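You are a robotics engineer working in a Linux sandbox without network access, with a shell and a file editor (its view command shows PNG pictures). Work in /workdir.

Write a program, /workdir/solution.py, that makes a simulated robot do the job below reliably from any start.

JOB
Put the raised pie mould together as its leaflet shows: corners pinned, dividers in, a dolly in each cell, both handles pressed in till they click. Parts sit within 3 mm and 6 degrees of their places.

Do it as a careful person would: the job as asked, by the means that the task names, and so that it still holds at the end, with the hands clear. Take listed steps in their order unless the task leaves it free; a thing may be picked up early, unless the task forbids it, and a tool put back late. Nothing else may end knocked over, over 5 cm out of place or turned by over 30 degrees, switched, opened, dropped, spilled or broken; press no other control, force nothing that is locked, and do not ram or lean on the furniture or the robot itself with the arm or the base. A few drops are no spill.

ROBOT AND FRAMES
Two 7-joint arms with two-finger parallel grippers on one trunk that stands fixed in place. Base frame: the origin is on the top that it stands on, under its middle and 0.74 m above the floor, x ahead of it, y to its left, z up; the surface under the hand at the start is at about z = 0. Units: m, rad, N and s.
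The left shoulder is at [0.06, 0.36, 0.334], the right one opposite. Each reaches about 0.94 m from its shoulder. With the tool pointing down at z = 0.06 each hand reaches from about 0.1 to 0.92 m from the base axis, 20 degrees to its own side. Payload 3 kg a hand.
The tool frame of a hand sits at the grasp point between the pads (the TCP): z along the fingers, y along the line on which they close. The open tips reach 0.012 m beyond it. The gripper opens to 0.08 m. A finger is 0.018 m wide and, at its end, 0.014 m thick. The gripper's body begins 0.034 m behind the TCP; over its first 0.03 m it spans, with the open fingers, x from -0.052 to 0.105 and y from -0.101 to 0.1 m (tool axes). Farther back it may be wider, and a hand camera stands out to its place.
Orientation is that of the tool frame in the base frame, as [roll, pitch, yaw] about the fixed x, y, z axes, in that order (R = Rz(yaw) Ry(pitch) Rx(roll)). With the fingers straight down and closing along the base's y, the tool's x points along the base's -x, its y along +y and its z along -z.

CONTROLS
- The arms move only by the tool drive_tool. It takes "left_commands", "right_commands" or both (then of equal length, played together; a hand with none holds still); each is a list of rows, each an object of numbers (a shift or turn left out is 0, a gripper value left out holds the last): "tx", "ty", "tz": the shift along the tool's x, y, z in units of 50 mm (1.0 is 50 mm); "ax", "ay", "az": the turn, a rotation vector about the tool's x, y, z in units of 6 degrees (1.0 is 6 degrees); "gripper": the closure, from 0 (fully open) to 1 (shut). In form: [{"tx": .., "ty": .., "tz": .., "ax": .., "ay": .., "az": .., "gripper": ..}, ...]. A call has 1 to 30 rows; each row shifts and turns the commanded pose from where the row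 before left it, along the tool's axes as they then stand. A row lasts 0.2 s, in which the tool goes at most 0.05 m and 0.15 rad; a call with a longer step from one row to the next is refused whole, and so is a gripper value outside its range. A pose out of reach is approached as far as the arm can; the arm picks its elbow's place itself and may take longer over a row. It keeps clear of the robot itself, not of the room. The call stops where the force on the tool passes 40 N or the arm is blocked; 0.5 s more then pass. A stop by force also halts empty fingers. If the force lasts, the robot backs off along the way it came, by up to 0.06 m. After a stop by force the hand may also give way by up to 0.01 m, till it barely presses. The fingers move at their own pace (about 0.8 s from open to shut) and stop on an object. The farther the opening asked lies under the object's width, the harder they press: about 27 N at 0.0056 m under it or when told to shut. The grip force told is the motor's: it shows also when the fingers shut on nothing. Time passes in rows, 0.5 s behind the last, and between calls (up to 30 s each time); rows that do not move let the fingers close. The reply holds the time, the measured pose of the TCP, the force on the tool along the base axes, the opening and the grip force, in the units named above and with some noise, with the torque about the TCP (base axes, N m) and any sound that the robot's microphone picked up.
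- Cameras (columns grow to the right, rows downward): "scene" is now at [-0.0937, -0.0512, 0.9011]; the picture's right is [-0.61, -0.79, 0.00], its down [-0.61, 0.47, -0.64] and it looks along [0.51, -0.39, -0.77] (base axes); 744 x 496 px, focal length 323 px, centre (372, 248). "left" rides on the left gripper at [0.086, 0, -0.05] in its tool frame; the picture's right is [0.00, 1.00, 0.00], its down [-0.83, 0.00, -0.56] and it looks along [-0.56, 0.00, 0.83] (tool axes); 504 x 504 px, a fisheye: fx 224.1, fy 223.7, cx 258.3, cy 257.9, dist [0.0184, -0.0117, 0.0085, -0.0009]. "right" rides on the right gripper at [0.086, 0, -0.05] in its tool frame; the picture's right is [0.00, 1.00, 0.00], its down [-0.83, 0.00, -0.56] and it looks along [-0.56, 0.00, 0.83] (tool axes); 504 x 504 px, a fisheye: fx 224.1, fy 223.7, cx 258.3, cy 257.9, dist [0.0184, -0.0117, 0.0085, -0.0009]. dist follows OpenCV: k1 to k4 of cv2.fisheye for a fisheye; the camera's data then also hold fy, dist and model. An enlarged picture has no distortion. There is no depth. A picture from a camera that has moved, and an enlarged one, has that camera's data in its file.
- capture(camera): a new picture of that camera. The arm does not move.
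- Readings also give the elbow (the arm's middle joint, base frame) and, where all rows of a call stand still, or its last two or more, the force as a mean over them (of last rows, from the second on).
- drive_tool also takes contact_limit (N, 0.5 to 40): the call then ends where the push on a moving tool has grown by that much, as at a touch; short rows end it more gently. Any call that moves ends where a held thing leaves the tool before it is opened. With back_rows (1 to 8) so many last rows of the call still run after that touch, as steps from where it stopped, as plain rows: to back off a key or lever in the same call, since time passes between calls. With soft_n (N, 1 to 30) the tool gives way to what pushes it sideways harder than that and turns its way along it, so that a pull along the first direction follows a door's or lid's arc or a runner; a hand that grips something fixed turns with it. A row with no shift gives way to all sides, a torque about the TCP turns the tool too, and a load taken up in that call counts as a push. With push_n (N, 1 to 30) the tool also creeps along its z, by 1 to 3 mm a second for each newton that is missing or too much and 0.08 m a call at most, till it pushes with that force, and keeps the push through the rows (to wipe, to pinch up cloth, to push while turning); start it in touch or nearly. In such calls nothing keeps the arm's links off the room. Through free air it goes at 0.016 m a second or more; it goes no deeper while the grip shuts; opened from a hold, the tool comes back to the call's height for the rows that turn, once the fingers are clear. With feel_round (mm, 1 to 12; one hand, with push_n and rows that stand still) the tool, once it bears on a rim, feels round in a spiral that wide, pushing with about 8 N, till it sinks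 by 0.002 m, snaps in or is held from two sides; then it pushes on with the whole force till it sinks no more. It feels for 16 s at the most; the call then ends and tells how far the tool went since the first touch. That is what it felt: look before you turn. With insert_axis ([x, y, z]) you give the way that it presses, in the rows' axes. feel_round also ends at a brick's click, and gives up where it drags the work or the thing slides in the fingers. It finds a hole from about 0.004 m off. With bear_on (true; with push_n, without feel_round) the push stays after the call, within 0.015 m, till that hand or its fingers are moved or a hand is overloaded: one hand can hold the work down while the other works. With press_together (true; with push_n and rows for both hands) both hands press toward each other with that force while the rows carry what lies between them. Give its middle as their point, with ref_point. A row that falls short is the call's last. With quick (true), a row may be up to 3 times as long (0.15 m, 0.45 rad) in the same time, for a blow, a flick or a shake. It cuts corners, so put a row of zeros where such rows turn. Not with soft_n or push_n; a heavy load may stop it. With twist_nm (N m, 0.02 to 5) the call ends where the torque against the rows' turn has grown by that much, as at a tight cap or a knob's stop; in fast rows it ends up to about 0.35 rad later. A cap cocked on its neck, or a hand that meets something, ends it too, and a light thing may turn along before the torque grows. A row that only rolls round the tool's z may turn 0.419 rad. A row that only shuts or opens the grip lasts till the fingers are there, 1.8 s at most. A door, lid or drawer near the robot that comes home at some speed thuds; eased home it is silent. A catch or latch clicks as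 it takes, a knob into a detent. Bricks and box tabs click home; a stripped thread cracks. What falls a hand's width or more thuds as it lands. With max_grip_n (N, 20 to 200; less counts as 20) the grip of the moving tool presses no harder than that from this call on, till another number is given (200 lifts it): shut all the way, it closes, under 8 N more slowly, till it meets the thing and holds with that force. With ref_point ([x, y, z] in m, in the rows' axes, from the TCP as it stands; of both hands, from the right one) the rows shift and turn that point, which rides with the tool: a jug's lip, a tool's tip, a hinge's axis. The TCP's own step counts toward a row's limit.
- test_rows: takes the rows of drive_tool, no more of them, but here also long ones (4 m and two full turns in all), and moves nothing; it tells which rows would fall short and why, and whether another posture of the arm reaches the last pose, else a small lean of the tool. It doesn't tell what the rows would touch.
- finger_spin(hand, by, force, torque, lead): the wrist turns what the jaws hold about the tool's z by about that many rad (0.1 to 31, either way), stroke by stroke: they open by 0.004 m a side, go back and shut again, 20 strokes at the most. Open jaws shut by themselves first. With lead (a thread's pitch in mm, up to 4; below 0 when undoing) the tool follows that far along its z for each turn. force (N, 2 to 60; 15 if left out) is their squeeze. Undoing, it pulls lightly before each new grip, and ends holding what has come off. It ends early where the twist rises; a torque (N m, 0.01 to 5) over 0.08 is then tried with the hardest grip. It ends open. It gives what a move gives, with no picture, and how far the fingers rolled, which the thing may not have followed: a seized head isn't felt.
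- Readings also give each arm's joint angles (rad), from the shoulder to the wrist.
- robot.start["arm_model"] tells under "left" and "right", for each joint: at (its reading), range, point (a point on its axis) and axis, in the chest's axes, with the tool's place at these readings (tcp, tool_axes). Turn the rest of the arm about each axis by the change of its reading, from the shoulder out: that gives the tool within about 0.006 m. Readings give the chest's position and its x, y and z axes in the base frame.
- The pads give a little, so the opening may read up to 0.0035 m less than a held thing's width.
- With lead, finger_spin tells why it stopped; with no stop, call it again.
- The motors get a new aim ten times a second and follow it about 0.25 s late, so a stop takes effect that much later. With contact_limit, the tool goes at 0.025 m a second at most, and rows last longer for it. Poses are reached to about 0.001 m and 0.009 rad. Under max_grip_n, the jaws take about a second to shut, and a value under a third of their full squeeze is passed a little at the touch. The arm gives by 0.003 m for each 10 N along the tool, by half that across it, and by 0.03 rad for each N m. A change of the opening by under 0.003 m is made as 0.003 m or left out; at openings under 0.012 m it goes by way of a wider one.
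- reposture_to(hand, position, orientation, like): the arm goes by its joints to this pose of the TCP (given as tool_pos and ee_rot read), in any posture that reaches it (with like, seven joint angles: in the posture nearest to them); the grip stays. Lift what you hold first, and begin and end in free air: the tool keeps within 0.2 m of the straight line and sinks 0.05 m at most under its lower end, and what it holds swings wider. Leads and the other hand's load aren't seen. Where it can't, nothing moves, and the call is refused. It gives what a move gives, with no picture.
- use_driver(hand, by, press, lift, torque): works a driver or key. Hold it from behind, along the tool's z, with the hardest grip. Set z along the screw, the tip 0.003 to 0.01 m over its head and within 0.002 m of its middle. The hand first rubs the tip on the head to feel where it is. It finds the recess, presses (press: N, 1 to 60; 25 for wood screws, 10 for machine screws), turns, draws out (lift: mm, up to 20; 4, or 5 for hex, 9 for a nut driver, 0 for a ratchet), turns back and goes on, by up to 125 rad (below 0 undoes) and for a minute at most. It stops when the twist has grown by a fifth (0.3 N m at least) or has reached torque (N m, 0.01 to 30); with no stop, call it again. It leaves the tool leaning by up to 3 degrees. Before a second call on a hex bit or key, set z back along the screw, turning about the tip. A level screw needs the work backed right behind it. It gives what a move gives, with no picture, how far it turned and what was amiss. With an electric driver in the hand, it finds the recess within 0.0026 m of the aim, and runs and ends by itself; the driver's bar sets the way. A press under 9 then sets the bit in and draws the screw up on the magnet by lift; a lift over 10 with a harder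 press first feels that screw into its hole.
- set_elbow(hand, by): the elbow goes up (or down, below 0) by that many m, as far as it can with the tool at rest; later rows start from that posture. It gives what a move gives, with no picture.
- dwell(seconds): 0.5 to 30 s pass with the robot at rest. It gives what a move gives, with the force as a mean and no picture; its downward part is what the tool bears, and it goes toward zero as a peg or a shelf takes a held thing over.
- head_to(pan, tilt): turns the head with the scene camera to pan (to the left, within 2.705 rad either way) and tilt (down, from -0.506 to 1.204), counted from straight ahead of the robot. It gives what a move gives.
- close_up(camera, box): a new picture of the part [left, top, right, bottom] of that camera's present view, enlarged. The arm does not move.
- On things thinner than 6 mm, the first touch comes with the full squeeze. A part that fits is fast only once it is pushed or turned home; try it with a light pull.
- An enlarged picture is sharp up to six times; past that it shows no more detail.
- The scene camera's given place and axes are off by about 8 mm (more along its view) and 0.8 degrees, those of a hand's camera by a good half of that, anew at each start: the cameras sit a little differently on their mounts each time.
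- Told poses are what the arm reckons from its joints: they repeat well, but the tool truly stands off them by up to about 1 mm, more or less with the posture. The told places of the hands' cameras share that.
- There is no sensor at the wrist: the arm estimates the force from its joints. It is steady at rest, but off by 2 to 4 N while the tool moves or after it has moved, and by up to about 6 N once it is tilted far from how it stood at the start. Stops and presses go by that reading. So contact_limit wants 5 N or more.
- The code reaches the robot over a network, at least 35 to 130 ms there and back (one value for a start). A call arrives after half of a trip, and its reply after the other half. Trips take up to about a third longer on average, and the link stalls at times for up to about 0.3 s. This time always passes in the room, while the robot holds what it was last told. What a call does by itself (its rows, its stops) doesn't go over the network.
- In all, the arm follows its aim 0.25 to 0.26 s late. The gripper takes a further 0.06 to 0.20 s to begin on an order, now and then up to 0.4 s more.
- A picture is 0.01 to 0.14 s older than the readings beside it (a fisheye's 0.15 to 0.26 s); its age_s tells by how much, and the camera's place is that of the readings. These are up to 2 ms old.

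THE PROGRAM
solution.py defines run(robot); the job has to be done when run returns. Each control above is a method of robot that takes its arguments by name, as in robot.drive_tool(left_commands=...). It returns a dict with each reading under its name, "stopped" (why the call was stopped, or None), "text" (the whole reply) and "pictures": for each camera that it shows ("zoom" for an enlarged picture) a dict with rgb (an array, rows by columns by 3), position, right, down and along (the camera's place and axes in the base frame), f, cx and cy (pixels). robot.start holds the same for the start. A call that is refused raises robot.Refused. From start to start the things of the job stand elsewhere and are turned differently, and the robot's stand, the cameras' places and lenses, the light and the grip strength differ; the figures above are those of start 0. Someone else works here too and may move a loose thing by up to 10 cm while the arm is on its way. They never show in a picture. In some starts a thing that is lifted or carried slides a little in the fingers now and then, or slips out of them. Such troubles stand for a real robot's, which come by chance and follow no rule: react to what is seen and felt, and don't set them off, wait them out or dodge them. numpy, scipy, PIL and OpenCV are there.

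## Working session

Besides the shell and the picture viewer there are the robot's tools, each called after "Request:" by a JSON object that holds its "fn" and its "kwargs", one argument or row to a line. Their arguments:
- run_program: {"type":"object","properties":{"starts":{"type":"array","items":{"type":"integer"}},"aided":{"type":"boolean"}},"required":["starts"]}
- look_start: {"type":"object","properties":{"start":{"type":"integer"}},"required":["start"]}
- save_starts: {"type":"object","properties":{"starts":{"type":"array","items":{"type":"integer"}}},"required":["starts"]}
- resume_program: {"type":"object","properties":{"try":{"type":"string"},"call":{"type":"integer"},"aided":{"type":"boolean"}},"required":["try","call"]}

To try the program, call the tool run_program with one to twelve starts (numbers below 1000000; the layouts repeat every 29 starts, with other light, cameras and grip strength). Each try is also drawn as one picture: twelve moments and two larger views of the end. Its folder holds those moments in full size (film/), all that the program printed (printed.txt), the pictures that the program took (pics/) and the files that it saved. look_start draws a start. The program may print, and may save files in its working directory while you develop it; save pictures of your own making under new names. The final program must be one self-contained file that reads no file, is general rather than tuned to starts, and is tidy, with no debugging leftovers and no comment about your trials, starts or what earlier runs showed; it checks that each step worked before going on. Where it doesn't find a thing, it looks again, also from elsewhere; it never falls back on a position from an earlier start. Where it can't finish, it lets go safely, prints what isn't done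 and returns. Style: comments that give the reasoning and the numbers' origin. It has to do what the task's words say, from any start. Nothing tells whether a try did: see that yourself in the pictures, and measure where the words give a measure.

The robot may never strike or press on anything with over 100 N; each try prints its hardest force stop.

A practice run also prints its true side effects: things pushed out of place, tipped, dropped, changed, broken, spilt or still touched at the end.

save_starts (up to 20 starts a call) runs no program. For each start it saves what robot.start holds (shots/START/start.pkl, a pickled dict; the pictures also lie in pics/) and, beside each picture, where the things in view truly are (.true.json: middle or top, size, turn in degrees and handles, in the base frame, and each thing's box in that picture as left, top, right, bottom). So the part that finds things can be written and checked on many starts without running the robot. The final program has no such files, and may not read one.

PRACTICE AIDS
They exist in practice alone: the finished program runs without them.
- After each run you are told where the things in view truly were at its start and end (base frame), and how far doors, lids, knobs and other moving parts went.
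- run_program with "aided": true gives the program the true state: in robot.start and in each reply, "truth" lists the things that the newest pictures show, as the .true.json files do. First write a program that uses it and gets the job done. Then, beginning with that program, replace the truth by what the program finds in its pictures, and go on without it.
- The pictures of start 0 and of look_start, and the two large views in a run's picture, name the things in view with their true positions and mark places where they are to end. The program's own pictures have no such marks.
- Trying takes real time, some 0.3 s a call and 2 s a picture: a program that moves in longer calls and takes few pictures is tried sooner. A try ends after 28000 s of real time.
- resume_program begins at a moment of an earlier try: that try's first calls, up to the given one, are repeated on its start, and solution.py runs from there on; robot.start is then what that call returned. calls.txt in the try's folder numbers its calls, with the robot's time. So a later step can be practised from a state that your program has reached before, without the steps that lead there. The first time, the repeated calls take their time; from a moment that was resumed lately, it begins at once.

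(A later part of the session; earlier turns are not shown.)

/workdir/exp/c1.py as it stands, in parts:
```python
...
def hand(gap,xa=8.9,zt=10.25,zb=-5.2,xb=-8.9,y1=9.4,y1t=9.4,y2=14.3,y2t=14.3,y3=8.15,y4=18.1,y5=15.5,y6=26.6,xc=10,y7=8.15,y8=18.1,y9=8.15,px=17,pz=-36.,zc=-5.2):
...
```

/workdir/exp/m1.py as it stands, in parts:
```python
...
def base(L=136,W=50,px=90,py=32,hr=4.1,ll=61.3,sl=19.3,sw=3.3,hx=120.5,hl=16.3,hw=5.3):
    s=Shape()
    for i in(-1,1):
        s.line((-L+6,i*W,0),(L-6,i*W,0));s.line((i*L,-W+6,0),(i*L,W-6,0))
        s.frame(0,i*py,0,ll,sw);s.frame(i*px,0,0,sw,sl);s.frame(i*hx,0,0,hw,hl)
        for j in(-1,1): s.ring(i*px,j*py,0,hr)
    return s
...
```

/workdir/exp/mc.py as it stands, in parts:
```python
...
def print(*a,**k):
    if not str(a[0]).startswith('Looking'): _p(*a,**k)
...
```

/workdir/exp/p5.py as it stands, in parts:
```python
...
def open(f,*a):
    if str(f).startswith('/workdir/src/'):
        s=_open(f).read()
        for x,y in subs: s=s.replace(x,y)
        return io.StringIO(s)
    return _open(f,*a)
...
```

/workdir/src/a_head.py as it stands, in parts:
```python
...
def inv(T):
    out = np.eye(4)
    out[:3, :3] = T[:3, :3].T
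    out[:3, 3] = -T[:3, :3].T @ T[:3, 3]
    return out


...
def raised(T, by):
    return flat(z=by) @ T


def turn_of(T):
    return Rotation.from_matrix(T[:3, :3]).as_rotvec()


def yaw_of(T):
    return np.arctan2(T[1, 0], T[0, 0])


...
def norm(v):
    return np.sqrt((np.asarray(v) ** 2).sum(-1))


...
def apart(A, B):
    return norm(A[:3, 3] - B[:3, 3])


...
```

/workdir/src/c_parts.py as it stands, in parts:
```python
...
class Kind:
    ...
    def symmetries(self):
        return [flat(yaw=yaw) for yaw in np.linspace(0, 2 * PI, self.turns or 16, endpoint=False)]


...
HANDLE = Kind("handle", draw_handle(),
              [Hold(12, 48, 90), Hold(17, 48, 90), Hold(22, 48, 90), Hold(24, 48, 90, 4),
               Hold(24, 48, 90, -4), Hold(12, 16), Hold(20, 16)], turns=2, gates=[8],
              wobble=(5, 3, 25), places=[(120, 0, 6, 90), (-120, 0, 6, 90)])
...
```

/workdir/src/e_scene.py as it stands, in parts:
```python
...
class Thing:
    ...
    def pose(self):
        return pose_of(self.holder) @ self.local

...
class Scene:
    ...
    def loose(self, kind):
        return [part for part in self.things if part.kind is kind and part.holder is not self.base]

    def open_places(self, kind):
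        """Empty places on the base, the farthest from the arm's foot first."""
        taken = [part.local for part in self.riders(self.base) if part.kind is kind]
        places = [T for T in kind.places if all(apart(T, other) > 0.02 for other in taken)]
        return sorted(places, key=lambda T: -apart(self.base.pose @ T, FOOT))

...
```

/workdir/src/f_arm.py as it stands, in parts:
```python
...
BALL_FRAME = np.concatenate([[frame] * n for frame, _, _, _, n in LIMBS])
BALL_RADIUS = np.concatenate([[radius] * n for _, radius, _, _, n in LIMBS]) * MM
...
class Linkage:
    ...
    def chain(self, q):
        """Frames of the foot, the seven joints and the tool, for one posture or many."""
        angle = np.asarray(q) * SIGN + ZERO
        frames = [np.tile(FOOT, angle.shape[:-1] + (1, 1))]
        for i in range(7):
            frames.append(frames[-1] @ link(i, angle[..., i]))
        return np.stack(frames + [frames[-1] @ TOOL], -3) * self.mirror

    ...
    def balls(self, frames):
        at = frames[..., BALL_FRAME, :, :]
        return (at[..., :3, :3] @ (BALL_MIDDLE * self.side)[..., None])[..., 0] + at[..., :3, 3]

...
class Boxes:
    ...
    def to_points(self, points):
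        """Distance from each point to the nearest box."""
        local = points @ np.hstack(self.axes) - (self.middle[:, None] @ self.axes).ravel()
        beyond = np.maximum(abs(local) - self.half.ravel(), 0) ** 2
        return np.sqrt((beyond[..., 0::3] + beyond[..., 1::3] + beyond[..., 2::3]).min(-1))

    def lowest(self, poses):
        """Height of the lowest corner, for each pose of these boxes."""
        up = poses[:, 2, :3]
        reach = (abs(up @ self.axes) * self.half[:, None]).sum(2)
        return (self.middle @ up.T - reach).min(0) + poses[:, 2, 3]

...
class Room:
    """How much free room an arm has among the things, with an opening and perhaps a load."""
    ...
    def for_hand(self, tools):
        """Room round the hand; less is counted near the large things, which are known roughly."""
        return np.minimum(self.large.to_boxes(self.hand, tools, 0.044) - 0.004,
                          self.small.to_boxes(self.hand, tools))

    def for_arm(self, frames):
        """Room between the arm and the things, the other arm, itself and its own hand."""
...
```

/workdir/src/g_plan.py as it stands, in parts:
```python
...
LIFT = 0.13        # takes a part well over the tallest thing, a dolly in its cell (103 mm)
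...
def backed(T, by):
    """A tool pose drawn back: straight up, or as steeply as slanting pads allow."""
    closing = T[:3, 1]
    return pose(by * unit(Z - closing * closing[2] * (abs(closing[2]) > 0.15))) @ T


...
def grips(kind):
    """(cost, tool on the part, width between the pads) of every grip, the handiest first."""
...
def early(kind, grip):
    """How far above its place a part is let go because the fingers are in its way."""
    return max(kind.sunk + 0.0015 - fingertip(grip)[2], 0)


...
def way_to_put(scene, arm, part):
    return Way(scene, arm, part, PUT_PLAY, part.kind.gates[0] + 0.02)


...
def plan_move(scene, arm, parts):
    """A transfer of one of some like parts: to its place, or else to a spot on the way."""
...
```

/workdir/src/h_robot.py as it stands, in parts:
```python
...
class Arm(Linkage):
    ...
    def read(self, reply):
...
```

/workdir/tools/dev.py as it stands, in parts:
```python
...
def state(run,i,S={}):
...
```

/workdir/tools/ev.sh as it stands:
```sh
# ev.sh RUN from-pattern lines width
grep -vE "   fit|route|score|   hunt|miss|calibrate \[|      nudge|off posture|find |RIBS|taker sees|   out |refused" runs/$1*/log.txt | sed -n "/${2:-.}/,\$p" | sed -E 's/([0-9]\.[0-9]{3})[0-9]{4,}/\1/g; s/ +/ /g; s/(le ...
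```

```bash
cd /workdir; sed -n 70,100p tools/dev.py; cat > exp/z1.py <<'E'
exec(open('/workdir/tools/dev.py').read())
note=lambda *a:None
sc,arm,S=state('050_start192',154)
for t in sc.things: print(t.name,t.pose[:3,3],round(np.degrees(yaw_of(t.pose))),t.holder and t.holder.name,t.home)
q0=np.array([1.079,0.981,-1.717,2.599,1.227,1.115,-1.309])
q1=np.array([1.316,0.607,-1.564,2.916,2.154,0.572,-2.295])
q2=np.array([1.338,0.506,-1.451,2.952,2.283,0.524,-2.377])
q3=np.array([1.344,0.579,-1.517,2.939,2.201,0.559,-2.3])
room=Room(sc,arm,0.048)
for q in q1,q3,q2:
    F=arm.chain(q[None]); b=arm.balls(F)[0]
    print('tool',F[0,8,:3,3],F[0,8,:3,2],'arm',room.for_arm(F),'hand',room.for_hand(F[:,8]),room.hand.lowest(F[:,8]))
    d=room.small.to_points(b)-BALL_RADIUS
    k=np.argsort(d)
    print(' small',[(int(BALL_FRAME[i]),int(i),round(d[i]*1000)) for i in k[:12]])
    d=room.large.to_points(b)-BALL_RADIUS
    k=np.argsort(d)
    print(' large',[(int(BALL_FRAME[i]),int(i),round(d[i]*1000)) for i in k[:4]])
    D=cdist(b,b)-BALL_RADIUS-BALL_RADIUS[:,None]
    D[abs(BALL_FRAME-BALL_FRAME[:,None])<3]=1
    print(' self',[(int(BALL_FRAME[i]),int(i),int(BALL_FRAME[j]),int(j),round(D[i,j]*1000)) for i,j in zip(*np.unravel_index(np.argsort(D.ravel())[:10:2],D.shape))])
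    loc=(b-F[0,8,:3,3])@F[0,8,:3,:3]
    d=room.body.to_points(loc)-BALL_RADIUS; d[BALL_FRAME>4]=1
    print(' body',d.min(),d.argmin())
E
OMP_NUM_THREADS=1 python exp/z1.py
```

```text
    if run not in S: S[run]=shots(run)
    s=S[run][i];sc=sscene(s)
    sc.base,sc.rack,sc.block=(next(t for t in sc.things if t.name==n) for n in('base','rack','block'))
    a,b=Linkage('right'),Linkage('left');a.other,b.other=b,a
    (a.q,b.q)=(s['q'],s['lq']) if s['hand']=='right' else (s['lq'],s['q'])
    for m in a,b: m.pose=m.chain(m.q)[8]
    for t,(n,T,h) in zip(sc.things,s['things']):
        if h in('left','right'): t.put(T,a if h=='right' else b)
    sc.first_views=[sview(x) for x in S[run][3:8] if not x['things']]
    return sc,a,S[run]
leaflet [0.526 0.381 0.   ] -90 None False
leaflet [ 0.518 -0.36   0.   ] -89 None False
base [ 0.364 -0.498  0.   ] -179 None False
rack [ 0.229 -0.127  0.   ] -121 None False
long wall [ 0.364 -0.53   0.006] -179 base True
long wall [ 0.364 -0.466  0.006] 1 base True
short wall [ 0.454 -0.497  0.006] 91 base True
short wall [ 0.274 -0.498  0.006] 91 base True
divider [ 0.393 -0.497  0.014] 91 base True
divider [ 0.335 -0.498  0.014] 91 base True
tray [0.351 0.122 0.   ] 0 None False
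block [ 0.428 -0.671 -0.001] -102 None False
pin [ 0.454 -0.529  0.007] -44 base True
pin [ 0.454 -0.465  0.007] -44 base True
pin [ 0.274 -0.53   0.007] 136 base True
pin [ 0.274 -0.466  0.007] -157 base True
handle [ 0.484 -0.496  0.006] -89 base True
handle [ 0.391 -0.621  0.023] -102 block False
dolly [ 0.364 -0.498  0.014] 1 base True
dolly [ 0.423 -0.497  0.014] 1 base True
dolly [ 0.305 -0.498  0.014] 1 base True
tool [ 0.339 -0.552  0.108] [ 0.446 -0.174 -0.878] arm [0.058] hand [0.001] [0.087]
 small [(0, 2, -55), (0, 0, -44), (0, 1, -44), (0, 3, -25), (0, 4, 27), (0, 5, 57), (7, 45, 64), (1, 6, 94), (7, 44, 95), (1, 7, 124), (7, 43, 128), (6, 41, 141)]
 large [(3, 23, 128), (3, 24, 129), (3, 22, 136), (3, 25, 140)]
 self [(1, 12, 7, 42, 58), (6, 41, 1, 12, 59), (1, 12, 5, 40, 66), (1, 11, 7, 42, 72), (6, 41, 1, 11, 74)]
 body 0.1016209323590308 11
tool [ 0.333 -0.529  0.094] [ 0.432 -0.141 -0.891] arm [0.048] hand [0.] [0.074]
 small [(0, 2, -55), (0, 0, -44), (0, 1, -44), (0, 3, -25), (0, 4, 27), (7, 45, 50), (0, 5, 57), (7, 44, 83), (1, 6, 94), (7, 43, 117), (1, 7, 124), (6, 41, 132)]
 large [(3, 24, 125), (3, 23, 127), (3, 25, 132), (3, 22, 138)]
 self [(1, 12, 7, 42, 48), (6, 41, 1, 12, 50), (5, 40, 1, 12, 59), (1, 11, 7, 42, 59), (6, 41, 1, 11, 63)]
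 body 0.09619871180145007 11
tool [ 0.325 -0.503  0.078] [ 0.423 -0.103 -0.9  ] arm [0.035] hand [0.] [0.059]
 small [(0, 2, -55), (0, 0, -44), (0, 1, -44), (0, 3, -25), (0, 4, 27), (7, 45, 36), (0, 5, 57), (7, 44, 71), (1, 6, 94), (7, 43, 105), (6, 41, 124), (1, 7, 124)]
 large [(3, 24, 132), (3, 25, 135), (3, 23, 137), (3, 22, 151)]
 self [(7, 42, 1, 12, 35), (6, 41, 1, 12, 43), (1, 11, 7, 42, 44), (6, 41, 1, 11, 53), (5, 40, 1, 12, 55)]
 body 0.08937582001253655 10
```

```bash
cd /workdir; sed -n 905,936p runs/050_start192/log.txt | cut -c1-200; cat >> exp/z1.py <<'E'
print(arm.chain(q0)[8])
for i in (150,151,152,153,154):
    sc,arm,S=state('050_start192',i); print(i,sc.base.pose[:3,3], arm.q, arm.chain(arm.q)[8][:3,3], S[i]['camera'][:3,3])
E
OMP_NUM_THREADS=1 python exp/z1.py | tail -9
```

```text
[146]    fit handle held [-0.3 -0.1  0.3 -8.8 30.5 -4.6] sup 0.64 0.68 n 222
[146]    fit handle held [   1.8    0.6   -0.6    5.1 -108.8   -5.3] sup 0.62 0.65 n 221
[146]    fit handle held [ -0.7  -0.1   0.1  -5.5 -16.    3.1] sup 0.78 0.78 n 222
[146]    fit handle held [   2.3    0.1   -1.1  -24.  -134.2  -29. ] sup 0.29 0.32 n 203
[146]    fit handle held [  -0.3    0.3    0.8   27.2 -139.8   23. ] sup 0.78 0.78 n 223
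[146] HOLD handle [-0.394  0.5    0.564] [0.    0.025 0.003] 0.78 109 same 0.72 98
[146] MOVE handle block [-0.041 -0.047] cost 0.8 lean 0.20 [-0.2  0.1  0.6  2.2  1.3  1.7 -0.3] [-0.7 -0.1  0.   2.6  0.3  0.7  0.8] t 1205.2
[146] route 0
[147]    fit handle held [ 0.9  0.2 -0.7  5.4  7.1 -0.5] sup 0.82 0.82 n 216
[147]    fit handle held [ 0.9  0.2 -0.7  5.4  8.3 -0.6] sup 0.82 0.82 n 216
[147]    fit handle held [ 0.9  0.2 -0.7  8.6  9.7  0.4] sup 0.83 0.83 n 216
[148]    fit block  [ 2.   2.1 -1.   4.3 -1.6  1.6] sup 0.78 0.79 n 472
[149]    fit handle held [ 1.   0.1 -1.  -1.1  8.5 -7.1] sup 0.79 0.79 n 216
[149]    fit handle held [ 1.1 -0.  -1.  -0.7 11.5 -0.6] sup 0.73 0.74 n 216
[149]    fit handle held [ 1.   0.1 -1.  -2.3 15.8 -8.1] sup 0.80 0.81 n 216
[149]    fit block alone [ 0.   0.2 -0.1 -1.3  0.6  0.5] sup 0.56 0.56 n 754
[149]       miss [ 0.2  0.6 -0.1] lag [-0.9 -0.4] [1. 0. 2.] [ 0.5  3.1 -0.5]
[149]    binds 9.705732946352686 [4.1 2.6 2.2]
[149]    binds 9.305732946352688 [ 3.   2.3 -0.8]
[149] FEEL time: 1243.0                   right joints allow a turn about the tool's z of: [1.571, -5.411] the right tool went since the first touch: [-0.0001, 0.0034, -0.0005]    [ 0.  -0.5  6.6]
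[149]    seat [-4.077 -0.015  0.49 ] [ 0.8  0.7 -0.6]
[149] route 0
[150] route 0
[151] route 0
[152] route 0
[153]    fit leaflet  [ 0.1  1.2 -0.2  0.4  0.1 -0.8] sup 0.77 0.78 n 133
[153]    fit leaflet  [-0.2  0.2 -0.4  0.1  0.2 -0.8] sup 0.80 0.80 n 216
[153]    fit base  [-0.6  0.4  0.2  0.3  1.2 -2. ] sup 0.57 0.57 n 1391
[153]    fit rack  [-0.2  0.9  0.5 -0.4  0.9  1.1] sup 0.71 0.72 n 567
[153]    fit tray  [-0.1  1.2 -0.6  0.7  0.2  1. ] sup 0.80 0.82 n 191
[153]    fit block  [ -3.3   2.4   0.2  -0.3  -0.1 -18.3] sup 0.81 0.82 n 269
[153]    fit handle  [-0.3  0.1 -0.   0.6 -0.1  7.2] sup 0.72 0.77 n 59
[[-0.976  0.199  0.092  0.389]
 [ 0.198  0.98  -0.022 -0.62 ]
 [-0.095 -0.003 -0.995  0.189]
 [ 0.     0.     0.     1.   ]]
150 [ 0.364 -0.498  0.   ] [ 0.284 -0.281  0.119  2.313  0.145  1.384  0.346] [ 0.42  -0.179  0.34 ] [ 0.356 -0.18   0.407]
151 [ 0.364 -0.498  0.   ] [ 0.84   0.18  -0.031  1.791  0.229  1.386  0.744] [0.42 0.08 0.34] [0.356 0.081 0.408]
152 [ 0.364 -0.498  0.   ] [-0.382 -0.197 -0.134  2.232 -0.173  1.368 -0.452] [ 0.421 -0.6    0.34 ] [ 0.355 -0.6    0.407]
153 [ 0.364 -0.498  0.   ] [ 1.073  0.99  -1.721  2.606  1.243  1.126 -1.318] [ 0.386 -0.621  0.189] [ 0.302 -0.604  0.226]
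154 [ 0.364 -0.498  0.   ] [ 0.88   0.986 -1.358  2.576  1.506  0.958 -1.424] [ 0.388 -0.62   0.086] [ 0.304 -0.602  0.124]
```

```bash
cd /workdir; cat > exp/z2.py <<'E'
exec(open('/workdir/tools/dev.py').read())
note=lambda *a:None
sc,arm,S=state('050_start192',153)
arm.q=S[152]['q']
p=plan_move(sc,arm,sc.loose(HANDLE))
print(p.cost,p.over_part,p.over_place)
T=sc.base.pose@p.place@p.grip
print(T); print(arm.chain(p.over_place)[8])
E
OMP_NUM_THREADS=1 python exp/z2.py; grep -n "moves.txt" -r tools/*.py | head
```

```text
8.157150398407198 [ 0.645 -0.834 -1.423  2.626 -1.075  0.914  0.264] [-0.852  0.122 -0.062  2.8   -2.639 -0.182  1.725]
[[-0.995 -0.009  0.1    0.24 ]
 [-0.009  1.     0.001 -0.499]
 [-0.1    0.    -0.995  0.041]
 [ 0.     0.     0.     1.   ]]
[[-0.995 -0.009  0.1    0.24 ]
 [-0.009  1.     0.001 -0.499]
 [-0.1   -0.    -0.995  0.074]
 [ 0.     0.     0.     1.   ]]
tools/devhooks.py:27:                with open('moves.txt','a') as f: print(len(_shots),self.name,'%.2f %.2f %.2f'%(t0,_state['time']-t0,c0-_state.get('cpu',0)),*np.r_[q0,k['like'],self.q].round(3),file=f)
tools/mo.py:4:for f in glob.glob('/workdir/runs/%s*/moves.txt'%sys.argv[1]):
```

```bash
cd /workdir; cat >> exp/z2.py <<'E'
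part=sc.loose(HANDLE)[0]
putting=way_to_put(sc,arm,part)
bad=tot=0
for extra,grip,width in grips(HANDLE):
  for turn in HANDLE.symmetries():
    T=sc.base.pose@sc.open_places(HANDLE)[0]@turn@grip
    q,c=putting(raised(T,early(HANDLE,grip)),width)
    if len(q):
        F=arm.chain(q)[:,8]
        e=np.array([norm(turn_of(inv(T)@f)) for f in F])
        d=np.array([min(apart(f,backed(T,z)) for z in np.linspace(0,LIFT,5)) for f in F])
        tot+=len(q); bad+=(d>0.003).sum()
        for i in np.flatnonzero(d>0.003): print(round(extra,2),q[i],round(c[i],2),F[i,:3,3],round(d[i],3),round(e[i],3))
print(bad,tot)
E
OMP_NUM_THREADS=1 python exp/z2.py | tail -20
```

```text
8.157150398407198 [ 0.645 -0.834 -1.423  2.626 -1.075  0.914  0.264] [-0.852  0.122 -0.062  2.8   -2.639 -0.182  1.725]
[[-0.995 -0.009  0.1    0.24 ]
 [-0.009  1.     0.001 -0.499]
 [-0.1    0.    -0.995  0.041]
 [ 0.     0.     0.     1.   ]]
[[-0.995 -0.009  0.1    0.24 ]
 [-0.009  1.     0.001 -0.499]
 [-0.1   -0.    -0.995  0.074]
 [ 0.     0.     0.     1.   ]]
2.8 [ 1.338  0.506 -1.451  2.952  2.283  0.524 -2.377] 5.04 [ 0.325 -0.503  0.078] 0.086 0.379
2.8 [-1.803 -0.506  1.691  2.952  2.283  0.524 -2.377] 5.04 [ 0.325 -0.503  0.078] 0.086 0.379
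2.8 [ 1.338  0.506 -1.451  2.952  2.283  0.524 -2.377] 5.04 [ 0.325 -0.503  0.078] 0.086 0.379
2.8 [-1.803 -0.506  1.691  2.952  2.283  0.524 -2.377] 5.04 [ 0.325 -0.503  0.078] 0.086 0.379
3.1 [-1.552 -0.086  0.371  2.959 -2.196 -0.254  1.035] 7.73 [ 0.234 -0.51   0.11 ] 0.013 0.037
3.1 [-1.552 -0.086  0.371  2.959 -2.196 -0.254  1.035] 7.73 [ 0.234 -0.51   0.11 ] 0.013 0.037
6 138
```

```bash
cd /workdir; grep -n "follow(" src/*.py; sed -n 1,200p src/c_parts.py
```

```text
src/f_arm.py:96:    def follow(self, q, T):
src/g_plan.py:41:        before, q = q, room.arm.follow(q, back(T, z))
src/g_plan.py:251:                q = arm.follow(q, T)
src/g_rescue.py:176:            q = arm.follow(q, end)
src/g_rescue.py:278:            found.append((cost.min(), T, arm.follow(back[[cost.argmin()]], T @ grip)[0]))

# -------------------------------------------------------------------------- drawings
# Sizes in mm, measured on the kit.  Each origin is the middle of the thing's underside.

def draw_board(half_x, half_y, height):
    s = Shape()
    s.block((-half_x, half_x), (-half_y, half_y), (0, height))
    for k in (-1, 1):  # the corners are rounded, so the lines stop short of them
        s.line((5 - half_x, k * half_y, height), (half_x - 5, k * half_y, height))
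        s.line((k * half_x, 5 - half_y, height), (k * half_x, half_y - 5, height))
    return s


def draw_base():
    s = draw_board(135.7, 49.85, 14)
    for k in (-1, 1):
        s.frame(0, k * 32, 14, 61.3, 3.3)
        s.frame(k * 90, 0, 14, 3.3, 19.3)
        s.frame(k * 120, 0, 14, 5.3, 16.3)
        s.ring(k * 90, 32, 14, 4.1)
        s.ring(k * 90, -32, 14, 4.1)
    return s


def draw_rack():
    s = draw_board(100, 110, 18)
    for k in (-1, 1):
        s.frame(0, 60 + k * 30, 18, 60.5, 2.4)
        s.frame(k * 56, -30, 18, 18.5, 2.4)
        s.frame(k * 56, -90, 18, 30.4, 2.1)
    return s


def draw_block():
    s = draw_board(65, 65, 32)
    for k in (-1, 1):
        s.ring(k * 22.4, -2, 32, 2.9)
        s.ring(k * 22.4, 43, 32, 2.9)
        s.frame(k * 41, -47, 32, 15.5, 4.6)
    return s


def draw_wall(outline, knuckle_x, knuckle_z):
    s = Shape()
    s.plate(outline, 3.9)
    s.slab(outline[:3], 3.9)
    s.slab(outline[3:], 3.9)
    for x in (-knuckle_x, knuckle_x):
        s.turned(x, [(7.25, z) for z in knuckle_z])
        s.ring(x, 0, knuckle_z[1], 4.5)  # the funnel that takes the pin
    return s


def draw_short_wall():
    outline = [(16.5, 0), (18, 1.5), (18, 8), (24.8, 8), (23.75, 64.7), (20.95, 68)]
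    return draw_wall(outline, 32, (8, 36.2))


def draw_long_wall():
    s = draw_wall([(58.5, 0), (60, 1.5), (60, 8), (79, 8), (82.2, 11.2), (82.2, 68)],
                  90, (37, 68))
    for x in (-32.7, -25.3, 25.3, 32.7):  # ribs for the dividers, on the -y face only
        s.block((x - 1.7, x + 1.7), (-5, -2), (8, 65))
        for side in (-1.7, 1.7):
            s.line((x + side, -5, 8), (x + side, -5, 63))
    return s


def draw_divider():
    s = Shape()
    outline = [(27.9, 0), (29.5, 1.6), (29.5, 56), (16, 56), (12.9, 78)]
    s.plate(outline, 2.9)
    s.slab(outline[:3], 2.9)
    s.slab(outline[3:], 2.9)
    return s


def draw_pin():
    s = Shape()
    s.turned(0, [(1.0, 0), (2.5, 2), (2.5, 67)])
    s.turned(0, [(7, 67), (7, 81), (5, 83)])
    return s


def draw_dolly():
    s = Shape()
    s.rounded(22.2, 22.2, 0.6, 51, 4.3)
    s.turned(0, [(8.85, 51), (8.85, 65.7)])
    s.turned(0, [(8.85, 65.7), (13.4, 71), (13.4, 83.7), (8.1, 89.5)])
    return s


def draw_handle():
    s = Shape()
    s.rounded(23.9, 7.9, 8, 38, 3.5)
    tab = [(13.5, 0), (15, 1.5), (15, 8)]
    s.plate(tab, 8)
    s.slab(tab, 8)
    return s


def draw_leaflet():
    """From the middle of its lower edge: an A3 sheet that leans on its easel at 60 degrees."""
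    s = Shape()
    outline = (0, 0), (190, 0), (190, 262), (150, 262), (0, 2)
    s.solid([(x, y, z) for x in (-211.5, 211.5) for y, z in outline])
    s.line((-211.5, 0, 2), (211.5, 0, 2))
    for x in (-211.5, 211.5):
        s.line((x, 0, 2), (x, 75, 132))
    return s


def draw_tray():
    """The other kit's tray beside the rack, with boxes round the sweets that stand in it."""
    s = draw_board(140, 85, 18)
    s.block((-127, -113), (-64, 64), (18, 34))
    s.block((-78, 30), (-2, 77), (18, 80))
    for lolly, tree in (-72, 69), (24, 119):
        s.block((lolly - 11, lolly + 11), (-61, -39), (18, 74))
        s.block((tree - 5, tree + 5), (-73, 73), (18, 50))
        s.block((tree - 5, tree + 5), (-63, 63), (50, 98))
    return s


def draw_finger():
    """In the tool's frame, with its pad's face at y = 0."""
    s = Shape()
    s.block((-8.9, 8.9), (0, 14.3), (-5.2, 10.3))
    slant = np.linspace((8.9, 8.15, 15.5, -5.2), (10, 18.1, 26.6, -24), 3)
    for ends in (slant[:2], slant[1:]):
        s.solid([(k * x, y, z) for k in (-1, 1) for x, *ys, z in ends for y in ys])
    s.block((-10, 10), (11, 27), (-40, -25))
    return s


def draw_hand_edges(gap):
    """What the hand's camera sees of the palm and of the fingers at that opening."""
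    s = Shape()
    s.line((16.2, -80, -35.15), (16.2, 80, -35.15))
    edges = [((8.5, 1, 9.5), (8.5, 14, 9.5)), ((8.5, 1, -5.7), (8.5, 9.5, -5.7)),
             ((-8.5, 1, -5.9), (-8.5, 8.5, -5.9)), ((8.5, 8.3, -5.7), (-8.5, 8.1, -5.9)),
             ((8.5, 9.4, -5), (8.5, 9.3, 10)), ((8.5, 14.5, -5), (8.5, 14.35, 9)),
             ((8.5, 7.5, -5.2), (10, 18.3, -24)), ((8.5, 15.25, -5.2), (10, 26.2, -24)),
             ((-8.5, 7.15, -5.2), (-9.7, 14.8, -18.4))]
    for ends, side in itertools.product(np.array(edges) + (0, gap / MM / 2, 0), (-1, 1)):
        s.line(*ends * (1, side, 1))
    return s


def draw_palm():
    s = Shape()
    s.slab([(10, -34), (16.2, -35.2), (21, -38), (21, -46)], 208)
    for half, zs in ((25, (-65, -46)), (32, (-118, -65))):
        s.block((-half, half), (-104, 104), zs)
    s.block((-52, -24), (-17, 17), (-83, -45))     # plug
    s.block((-32, 32), (-92, 92), (-158, -118))    # cable and wrist buttons
    return s


def draw_camera():
    s = Shape()
    s.block((74, 113), (-14, 14), (-86, -49))
    s.block((28, 80), (-7, 7), (-105, -70))        # bracket
    return s


BASE, RACK, BLOCK, TRAY = draw_base(), draw_rack(), draw_block(), draw_tray()
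LEAFLET, LEAFLET_SLOPE = draw_leaflet(), PI / 3
FINGER, PALM, CAMERA = draw_finger(), draw_palm(), draw_camera()
TABLE, SHEET, EASEL, MAST = Shape(), Shape(), Shape(), Shape()
TABLE.block((-2000, 2000), (-2000, 2000), (-100, 0))
SHEET.block((-212, 212), (0, 305), (-60, 2))
EASEL.block((-212, 212), (75, 190), (0, 130))
MAST.block((-110, 80), (-28, 28), (0, 102))  # of the scene camera: foot, pole, bend and head
MAST.block((-120, 0), (-18, 18), (0, 400))
MAST.block((-330, 30), (-50, 50), (400, 780))
MAST.block((-330, 50), (-160, 160), (780, 1100))


# A way to take a part.  floor: height on the part down to which the fingertips go; the deeper,
# the farther a part can slide before it is lost.  width: between the pads.  heading: of the
# tool's x in degrees, None for any.  shift: along that heading.  slant: of the line on which
# the fingers close; with it, the tips go 4 mm beyond the floor.
Hold = collections.namedtuple("Hold", "floor width heading shift slant cost", defaults=(0,) * 4)


class Kind:
    """A sort of part.

    turns:  in how many turns about the upright it fits its place; None for any
    gates:  heights above its place at which it has to meet a slot, a hole or a groove
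    wobble: by how many mrad it may turn in a slot, about its own x, y and z
    places: (x, y, z, yaw in degrees) on the base, from the leaflet's plan
    sunk:   how deep it stands in its place, so that no finger can hold it below that
    """

    def __init__(self, name, shape, holds, turns, gates, wobble, places, sunk=0):
        self.name, self.shape, self.holds, self.turns = name, shape, holds, turns
        self.gates, self.sunk = np.array(gates) * MM, sunk * MM
        self.play = (1.3, 1.3, 0.7, *wobble)
```

```bash
cd /workdir; cat exp/y7.py; cat tools/ed.py; sh tools/ev.sh 050_start185 "MOVE divider" 40 200
```

```text
import glob,re,collections
C=collections.Counter();D=collections.defaultdict(list)
for f in sorted(glob.glob('runs/*/log.txt')):
    if int(f[5:8])<20: continue
    cur=None
    for l in open(f):
        m=re.match(r'\[\d+\] MOVE (.*?) (base|block|rack|None) ',l)
        if m: cur=m[1] if m[2]=='base' else None;b=None
        if cur and ' binds' in l and b is None: b=float(l.split()[2])
        if cur and ' seat ' in l:
            C[cur]+=1
            if b is not None: D[cur].append('%s%s:%.0f'%(f[6:9],f[14:-8],b))
            cur=None
for k in C: print(k,C[k],len(D[k]),*D[k][-32:])
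def sub(f,*pairs):
    f='/workdir/src/'+f if '/' not in f else f
    s=open(f).read()
    for a,b in zip(pairs[::2],pairs[1::2]):
        assert s.count(a)==1,(f,a,s.count(a))
        s=s.replace(a,b)
    open(f,'w').write(s)
def between(f,a,b,new):
    f='/workdir/src/'+f;s=open(f).read();assert s.count(a)==1,(a,s.count(a));i=s.index(a);j=s.index(b,i) if b else len(s)
    open(f,'w').write(s[:i]+new+s[j:])
[54] MOVE divider base [0.029 0. ] cost 1.2 lean 0.20 t 413.6
[56] gap 0.003 [-0.5 -0.2 0.5]
[59] binds 10.318 [ 0.1 1.4 -3.3]
[59] binds 10.318 [ 0.1 1.4 -3.3]
[59] seat [-0.629 0.252 10.322] [ 0.1 1.4 -3.3]
[59] binds 10.318 [ 0.1 1.4 -3.3]
[60] press 0.1122 [-1.3 -0.6 3.3] 0
[60] press 0.1119 [-0.7 -1.3 7.9] 0
[60] press 0.1114 [-1. -1.5 10.1] 0
[60] press 0.1104 [-1.4 0.6 15.1] 0
[60] press 0.109 [-1. 0.7 17.6] 0
[60] press 0.1077 [-1.6 0.7 20.3] 0
[60] press 0.1069 [-2.4 0.1 22.5] 0
[60] press 0.1062 [-3.5 -1.7 25.9] 0
[60] press 0.106 [-6.3 -6.1 33.8] 0
[60] patted 0.000 [-1.1 0.5 2.5]
[60] MOVE divider base [-0.029 0. ] cost 1.6 lean 0.45 t 461.5
[62] gap 0.003 [-1.2 0.2 1.9]
[65] binds 7.682 [ 0. 1.6 -3.7]
[65] binds 7.682 [ 0. 1.6 -3.7]
[65] seat [ 0.335 -0.175 7.683] [ 0. 1.6 -3.7]
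[65] binds 7.682 [ 0. 1.6 -3.7]
[66] press 0.1106 [-0.9 -0.2 0.2] 0
[66] press 0.1102 [-1. -0.5 5.2] 0
[66] press 0.1099 [0.5 0.4 9.9] 0
[66] press 0.1089 [-1.5 0.5 15.8] 0
[66] press 0.1077 [-1.6 1. 17.4] 0
[66] press 0.1073 [-4.7 -0.2 23.9] 0
[66] patted 0.000 [-0.7 -0.3 1.4]
[66] MOVE dolly base [0.059 0. ] cost 2.0 lean 0.45 t 504.6
[68] gap 0.027 [-0.6 -0.3 1.1]
[71] seat [ 0.531 -0.113 0.689] [-0.1 -0.6 0.3]
[72] MOVE dolly base [0. 0.] cost 1.6 lean 0.30 t 548.3
[74] gap 0.0 [-1.4 0.7 1.2]
[74] TROUBLE the fingers shut to 0.0 mm on the dolly
[80] SEEK dolly [ 0.468 -0.543 0.044] [0.016 0. 1. ] 0.518 218.308
[80] MOVE dolly base [0. 0.] cost 3.3 lean 0.45 t 598.3
[82] gap 0.027 [-0.7 -0.4 1.4]
[85] seat [-0.116 -0.611 0.991] [-1.9 -0.5 2.4]
[86] MOVE dolly base [-0.059 0. ] cost 2.4 lean 0.45 t 658.9
```

```bash
cd /workdir; sed -n 200,260p src/c_parts.py; python exp/y7.py; grep -n "^\[5[4-9]\]\|^\[60\]" runs/050_start185/log.txt | cut -c1-180 | head -40
```

```text
        self.play = (1.3, 1.3, 0.7, *wobble)
        self.places = [in_mm(*place) for place in places]

    def symmetries(self):
        return [flat(yaw=yaw) for yaw in np.linspace(0, 2 * PI, self.turns or 16, endpoint=False)]


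def in_mm(x, y, z, yaw=0):
    return flat(x * MM, y * MM, z * MM, np.radians(yaw))


SHORT = Kind("short wall", draw_short_wall(),
             [Hold(42, 4), Hold(48, 4), Hold(42, 47.3, 90, cost=3)], turns=2, gates=[8],
             wobble=(30, 3, 15), places=[(90, 0, 6, 90), (-90, 0, 6, 90)])
LONG = Kind("long wall", draw_long_wall(),
            [Hold(42, 4), Hold(48, 4), Hold(42, 4, 0, 45), Hold(42, 4, 0, -45), Hold(58, 4, cost=7)],
            turns=1, gates=[32, 8], wobble=(30, 2, 8), places=[(0, 32, 6, 0), (0, -32, 6, 180)])
PIN = Kind("pin", draw_pin(), [Hold(60, 14, None)], turns=None, gates=[67], wobble=(25, 25, 0),
           places=[(x, y, 7) for x in (90, -90) for y in (32, -32)], sunk=67)
DIVIDER = Kind("divider", draw_divider(),
               [Hold(51, 3), Hold(60, 3), Hold(40, 59, 90, cost=5)], turns=2, gates=[60],
               wobble=(30, 3, 12), places=[(29, 0, 14, 90), (-29, 0, 14, 90)])
# The knob's two cones face each other at 0.72 rad: held so, the hand fits into a corner.
DOLLY = Kind("dolly", draw_dolly(),
             [Hold(63, 27, None), Hold(71, 27, None),
              Hold(78, 28, None, 0, 0.72), Hold(78, 28, None, 0, -0.72)], turns=4, gates=[78],
             wobble=(3, 3, 30), places=[(0, 0, 14), (59, 0, 14), (-59, 0, 14)])
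# Beside the short wall there is room only for fingers that hold a handle by its ends.
HANDLE = Kind("handle", draw_handle(),
              [Hold(12, 48, 90), Hold(17, 48, 90), Hold(22, 48, 90), Hold(24, 48, 90, 4),
               Hold(24, 48, 90, -4), Hold(12, 16), Hold(20, 16)], turns=2, gates=[8],
              wobble=(5, 3, 25), places=[(120, 0, 6, 90), (-120, 0, 6, 90)])
ORDER = (SHORT, LONG, PIN, DIVIDER, DOLLY, HANDLE)

# Where a part can be pinched once it has fallen, or when it is passed from hand to hand:
# (range of x, either side; range of z; its axis along which the fingers close, None where it is
# round; its width there).
PINCHES = {
    SHORT: [((0, 0), (48, 62), X, 48), ((0, 14), (34, 34), Z, 68),
            ((36, 38), (22, 22), Z, 28), ((0, 14), (50, 58), Y, 4), ((0, 8), (12, 18), Y, 4)],
    LONG: [((0, 54), (34, 34), Z, 68), ((72, 78), (38, 38), Z, 60), ((94, 96), (52, 53), Z, 31),
           ((0, 66), (48, 56), Y, 4), ((60, 66), (18, 24), Y, 4)],
    PIN: [((0, 0), (72, 77), None, 14), ((0, 0), (12, 54), None, 5), ((7, 7), (75, 75), Z, 16)],
    DIVIDER: [((0, 0), (8, 50), X, 59), ((27, 30), (28, 28), Z, 56), ((0, 4), (60, 68), Y, 3),
              ((0, 18), (11, 45), Y, 3)],
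    DOLLY: [((0, 0), (75, 79), None, 27), ((0, 0), (9, 42), Y, 44), ((0, 0), (9, 42), X, 44)],
    HANDLE: [((0, 0), (14, 32), X, 48), ((0, 8), (19, 19), Z, 38), ((0, 20), (14, 32), Y, 16)],
}

# Least and most of a part's (brightness, red over blue), as logarithms of ratios to the grey
# table's.  The walls' steel is bluish (-0.1), wood (0.4), copper and brass are warm.
BLUISH, BLACK, WARM = ((-9, -9), (0.5, -0.02)), ((-9, -9), (-0.3, 0)), ((-9, 0.2), (9, 9))
COLOURS = {SHORT: BLUISH, LONG: BLUISH, HANDLE: BLACK, PIN: WARM, DIVIDER: WARM, DOLLY: WARM}

# The slots and holes of the two wooden holders in which the kit stands.
IN_RACK = ([(LONG, in_mm(0, y, 10)) for y in (30, 90)]
           + [(SHORT, in_mm(x, -30, 10)) for x in (-56, 56)]
           + [(DIVIDER, in_mm(x, -90, 9)) for x in (-56, 56)])
IN_BLOCK = ([(PIN, in_mm(x, y, 6)) for x in (-22.4, 22.4) for y in (-2, 43)]
            + [(HANDLE, in_mm(x, -47, 24)) for x in (-41, 41)])

short wall 190 9 24_132:7 39_136:6 39_136:9 43_141:8 44_146:7 44_149:6 48_172:7 49_177:6 50_193:7
long wall 174 112 48_170:8 48_170:7 48_171:8 48_171:6 48_172:7 48_173:8 48_173:8 48_175:8 48_175:8 49_176:8 49_177:7 49_177:8 49_178:8 49_179:8 49_180:9 49_181:8 49_181:8 50_182:8 50_183:8 50_183:8 50_184:8 50_185:8 50_185:7 50_186:8 50_187:8 50_188:8 50_188:8 50_190:7 50_191:9 50_191:8 50_192:9 50_193:8
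pin 334 0
divider 156 9 20_120:11 24_139:11 39_132:55 39_136:12 45_158:10 49_178:57 49_180:7 50_185:10 50_185:8
dolly 222 2 24_130:75 24_130:57
handle 136 46 43_142:8 43_144:7 43_147:8 43_149:8 44_143:8 45_158:6 45_159:7 45_161:7 45_162:6 48_165:7 48_167:7 48_168:6 48_171:6 49_177:5 49_178:7 49_179:7 49_179:7 49_180:6 49_181:5 49_181:7 50_183:7 50_184:5 50_184:6 50_185:7 50_186:7 50_187:7 50_187:8 50_188:7 50_189:7 50_190:7 50_192:6 50_193:7
266:[54]    fit pin held [  0.    0.2   0.  -22.2  -5.8  -0. ] sup 0.90 0.91 n 163
267:[54]    fit pin held [  0.    0.2   0.1 -22.2  -6.1  -0. ] sup 0.89 0.90 n 163
268:[54]    fit pin held [  0.    0.2   0.  -22.3  -5.9  -0.1] sup 0.89 0.90 n 163
269:[54]    fit base alone [ 0.2  0.1  0.3 -0.5  0.9 -1. ] sup 0.83 0.83 n 503
270:[54]       miss [-0.6 -0.4 -0.2] lag [ 0.1 -0. ] [-3. -3. -1.] [ 0.3 -2.3  1. ]
271:[54]    seat [-0.172  0.346  9.748] [-0.5 -0.9  0.7]
272:[54]    patted 0.00046920267442743246 [-1.1 -1.7  3.9]
273:[54] MOVE divider base [0.029 0.   ] cost 1.2 lean 0.20 [ 1.3 -0.  -0.1  2.5 -0.2  0.9 -0.5] [ 0.8 -0.4 -0.5  2.8 -0.5  0.9 -0.7] t 413.6
274:[54] route 0
275:[55]    fit rack  [-0.4 -1.2  0.1 -1.9 -3.   0.3] sup 0.77 0.77 n 948
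276:[56]    fit divider  [-2.  -0.4 -0.3 -5.9 -0.6 -0.5] sup 0.58 0.65 n 305
277:[56]       miss [ 0.  -0.  -0.4] lag [-0.4  0.1] [-2. -1.  3.] [-0.9  0.2  0.7]
278:[56]    gap 0.003 [-0.5 -0.2  0.5]
279:[56] route 0
280:[57]    fit divider held [ 0.3 -0.1  0.4 -0.5  3.2  0.4] sup 0.57 0.64 n 346
281:[57]    fit divider held [ 0.4 -0.2  0.4  0.9  3.1  1.3] sup 0.61 0.68 n 346
282:[57]    fit divider held [ 0.2 -0.1  0.5  1.1 16.1  1.1] sup 0.61 0.67 n 346
283:[58]    fit base  [ 1.3 -1.1  0.3 -8.5 -2.4  2. ] sup 0.74 0.74 n 1406
284:[59]    fit divider held [ 1.3 -0.1 -0.1  2.   0.9  5.1] sup 0.66 0.73 n 324
285:[59]    fit divider held [ -1.2   0.    2.5  -2.  -14.2  -1.6] sup 0.50 0.56 n 304
286:[59]    fit divider held [ 0.6 -0.1  0.2  2.   1.3  5.1] sup 0.63 0.70 n 326
287:[59]    fit base alone [-0.  -0.1  0.1  0.9 -0.3 -1.3] sup 0.67 0.67 n 615
288:[59]       miss [-0.1 -0.3 -0. ] lag [-0.1 -0.3] [ 0. -3. -5.] [-0.5  0.4 -0.4]
289:[59]    binds 10.318194962691178 [ 0.1  1.4 -3.3]
290:[59]    binds 10.318194962691178 [ 0.1  1.4 -3.3]
291:[59]    seat [-0.629  0.252 10.322] [ 0.1  1.4 -3.3]
292:[59]    binds 10.318194962691178 [ 0.1  1.4 -3.3]
293:[60]    fit divider  [-0.4  0.5  0.2  3.2 -0.2  0.2] sup 0.16 0.26 n 204
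294:[60]    press 0.1122 [-1.3 -0.6  3.3] 0
295:[60]    press 0.1119 [-0.7 -1.3  7.9] 0
296:[60]    press 0.1114 [-1.  -1.5 10.1] 0
297:[60]    press 0.1104 [-1.4  0.6 15.1] 0
298:[60]    press 0.109 [-1.   0.7 17.6] 0
299:[60]    press 0.1077 [-1.6  0.7 20.3] 0
300:[60]    press 0.1069 [-2.4  0.1 22.5] 0
301:[60]    press 0.1062 [-3.5 -1.7 25.9] 0
302:[60]    press 0.106 [-6.3 -6.1 33.8] 0
303:[60]    patted 0.0008908101141722469 [-1.1  0.5  2.5]
304:[60] MOVE divider base [-0.029  0.   ] cost 1.6 lean 0.45 [ 1.  -0.2  0.1  2.6 -0.3  1.1 -0.5] [ 0.7 -0.4 -0.1  2.8 -0.4  1.1 -0.6] t 461.5
305:[60] route 0
```

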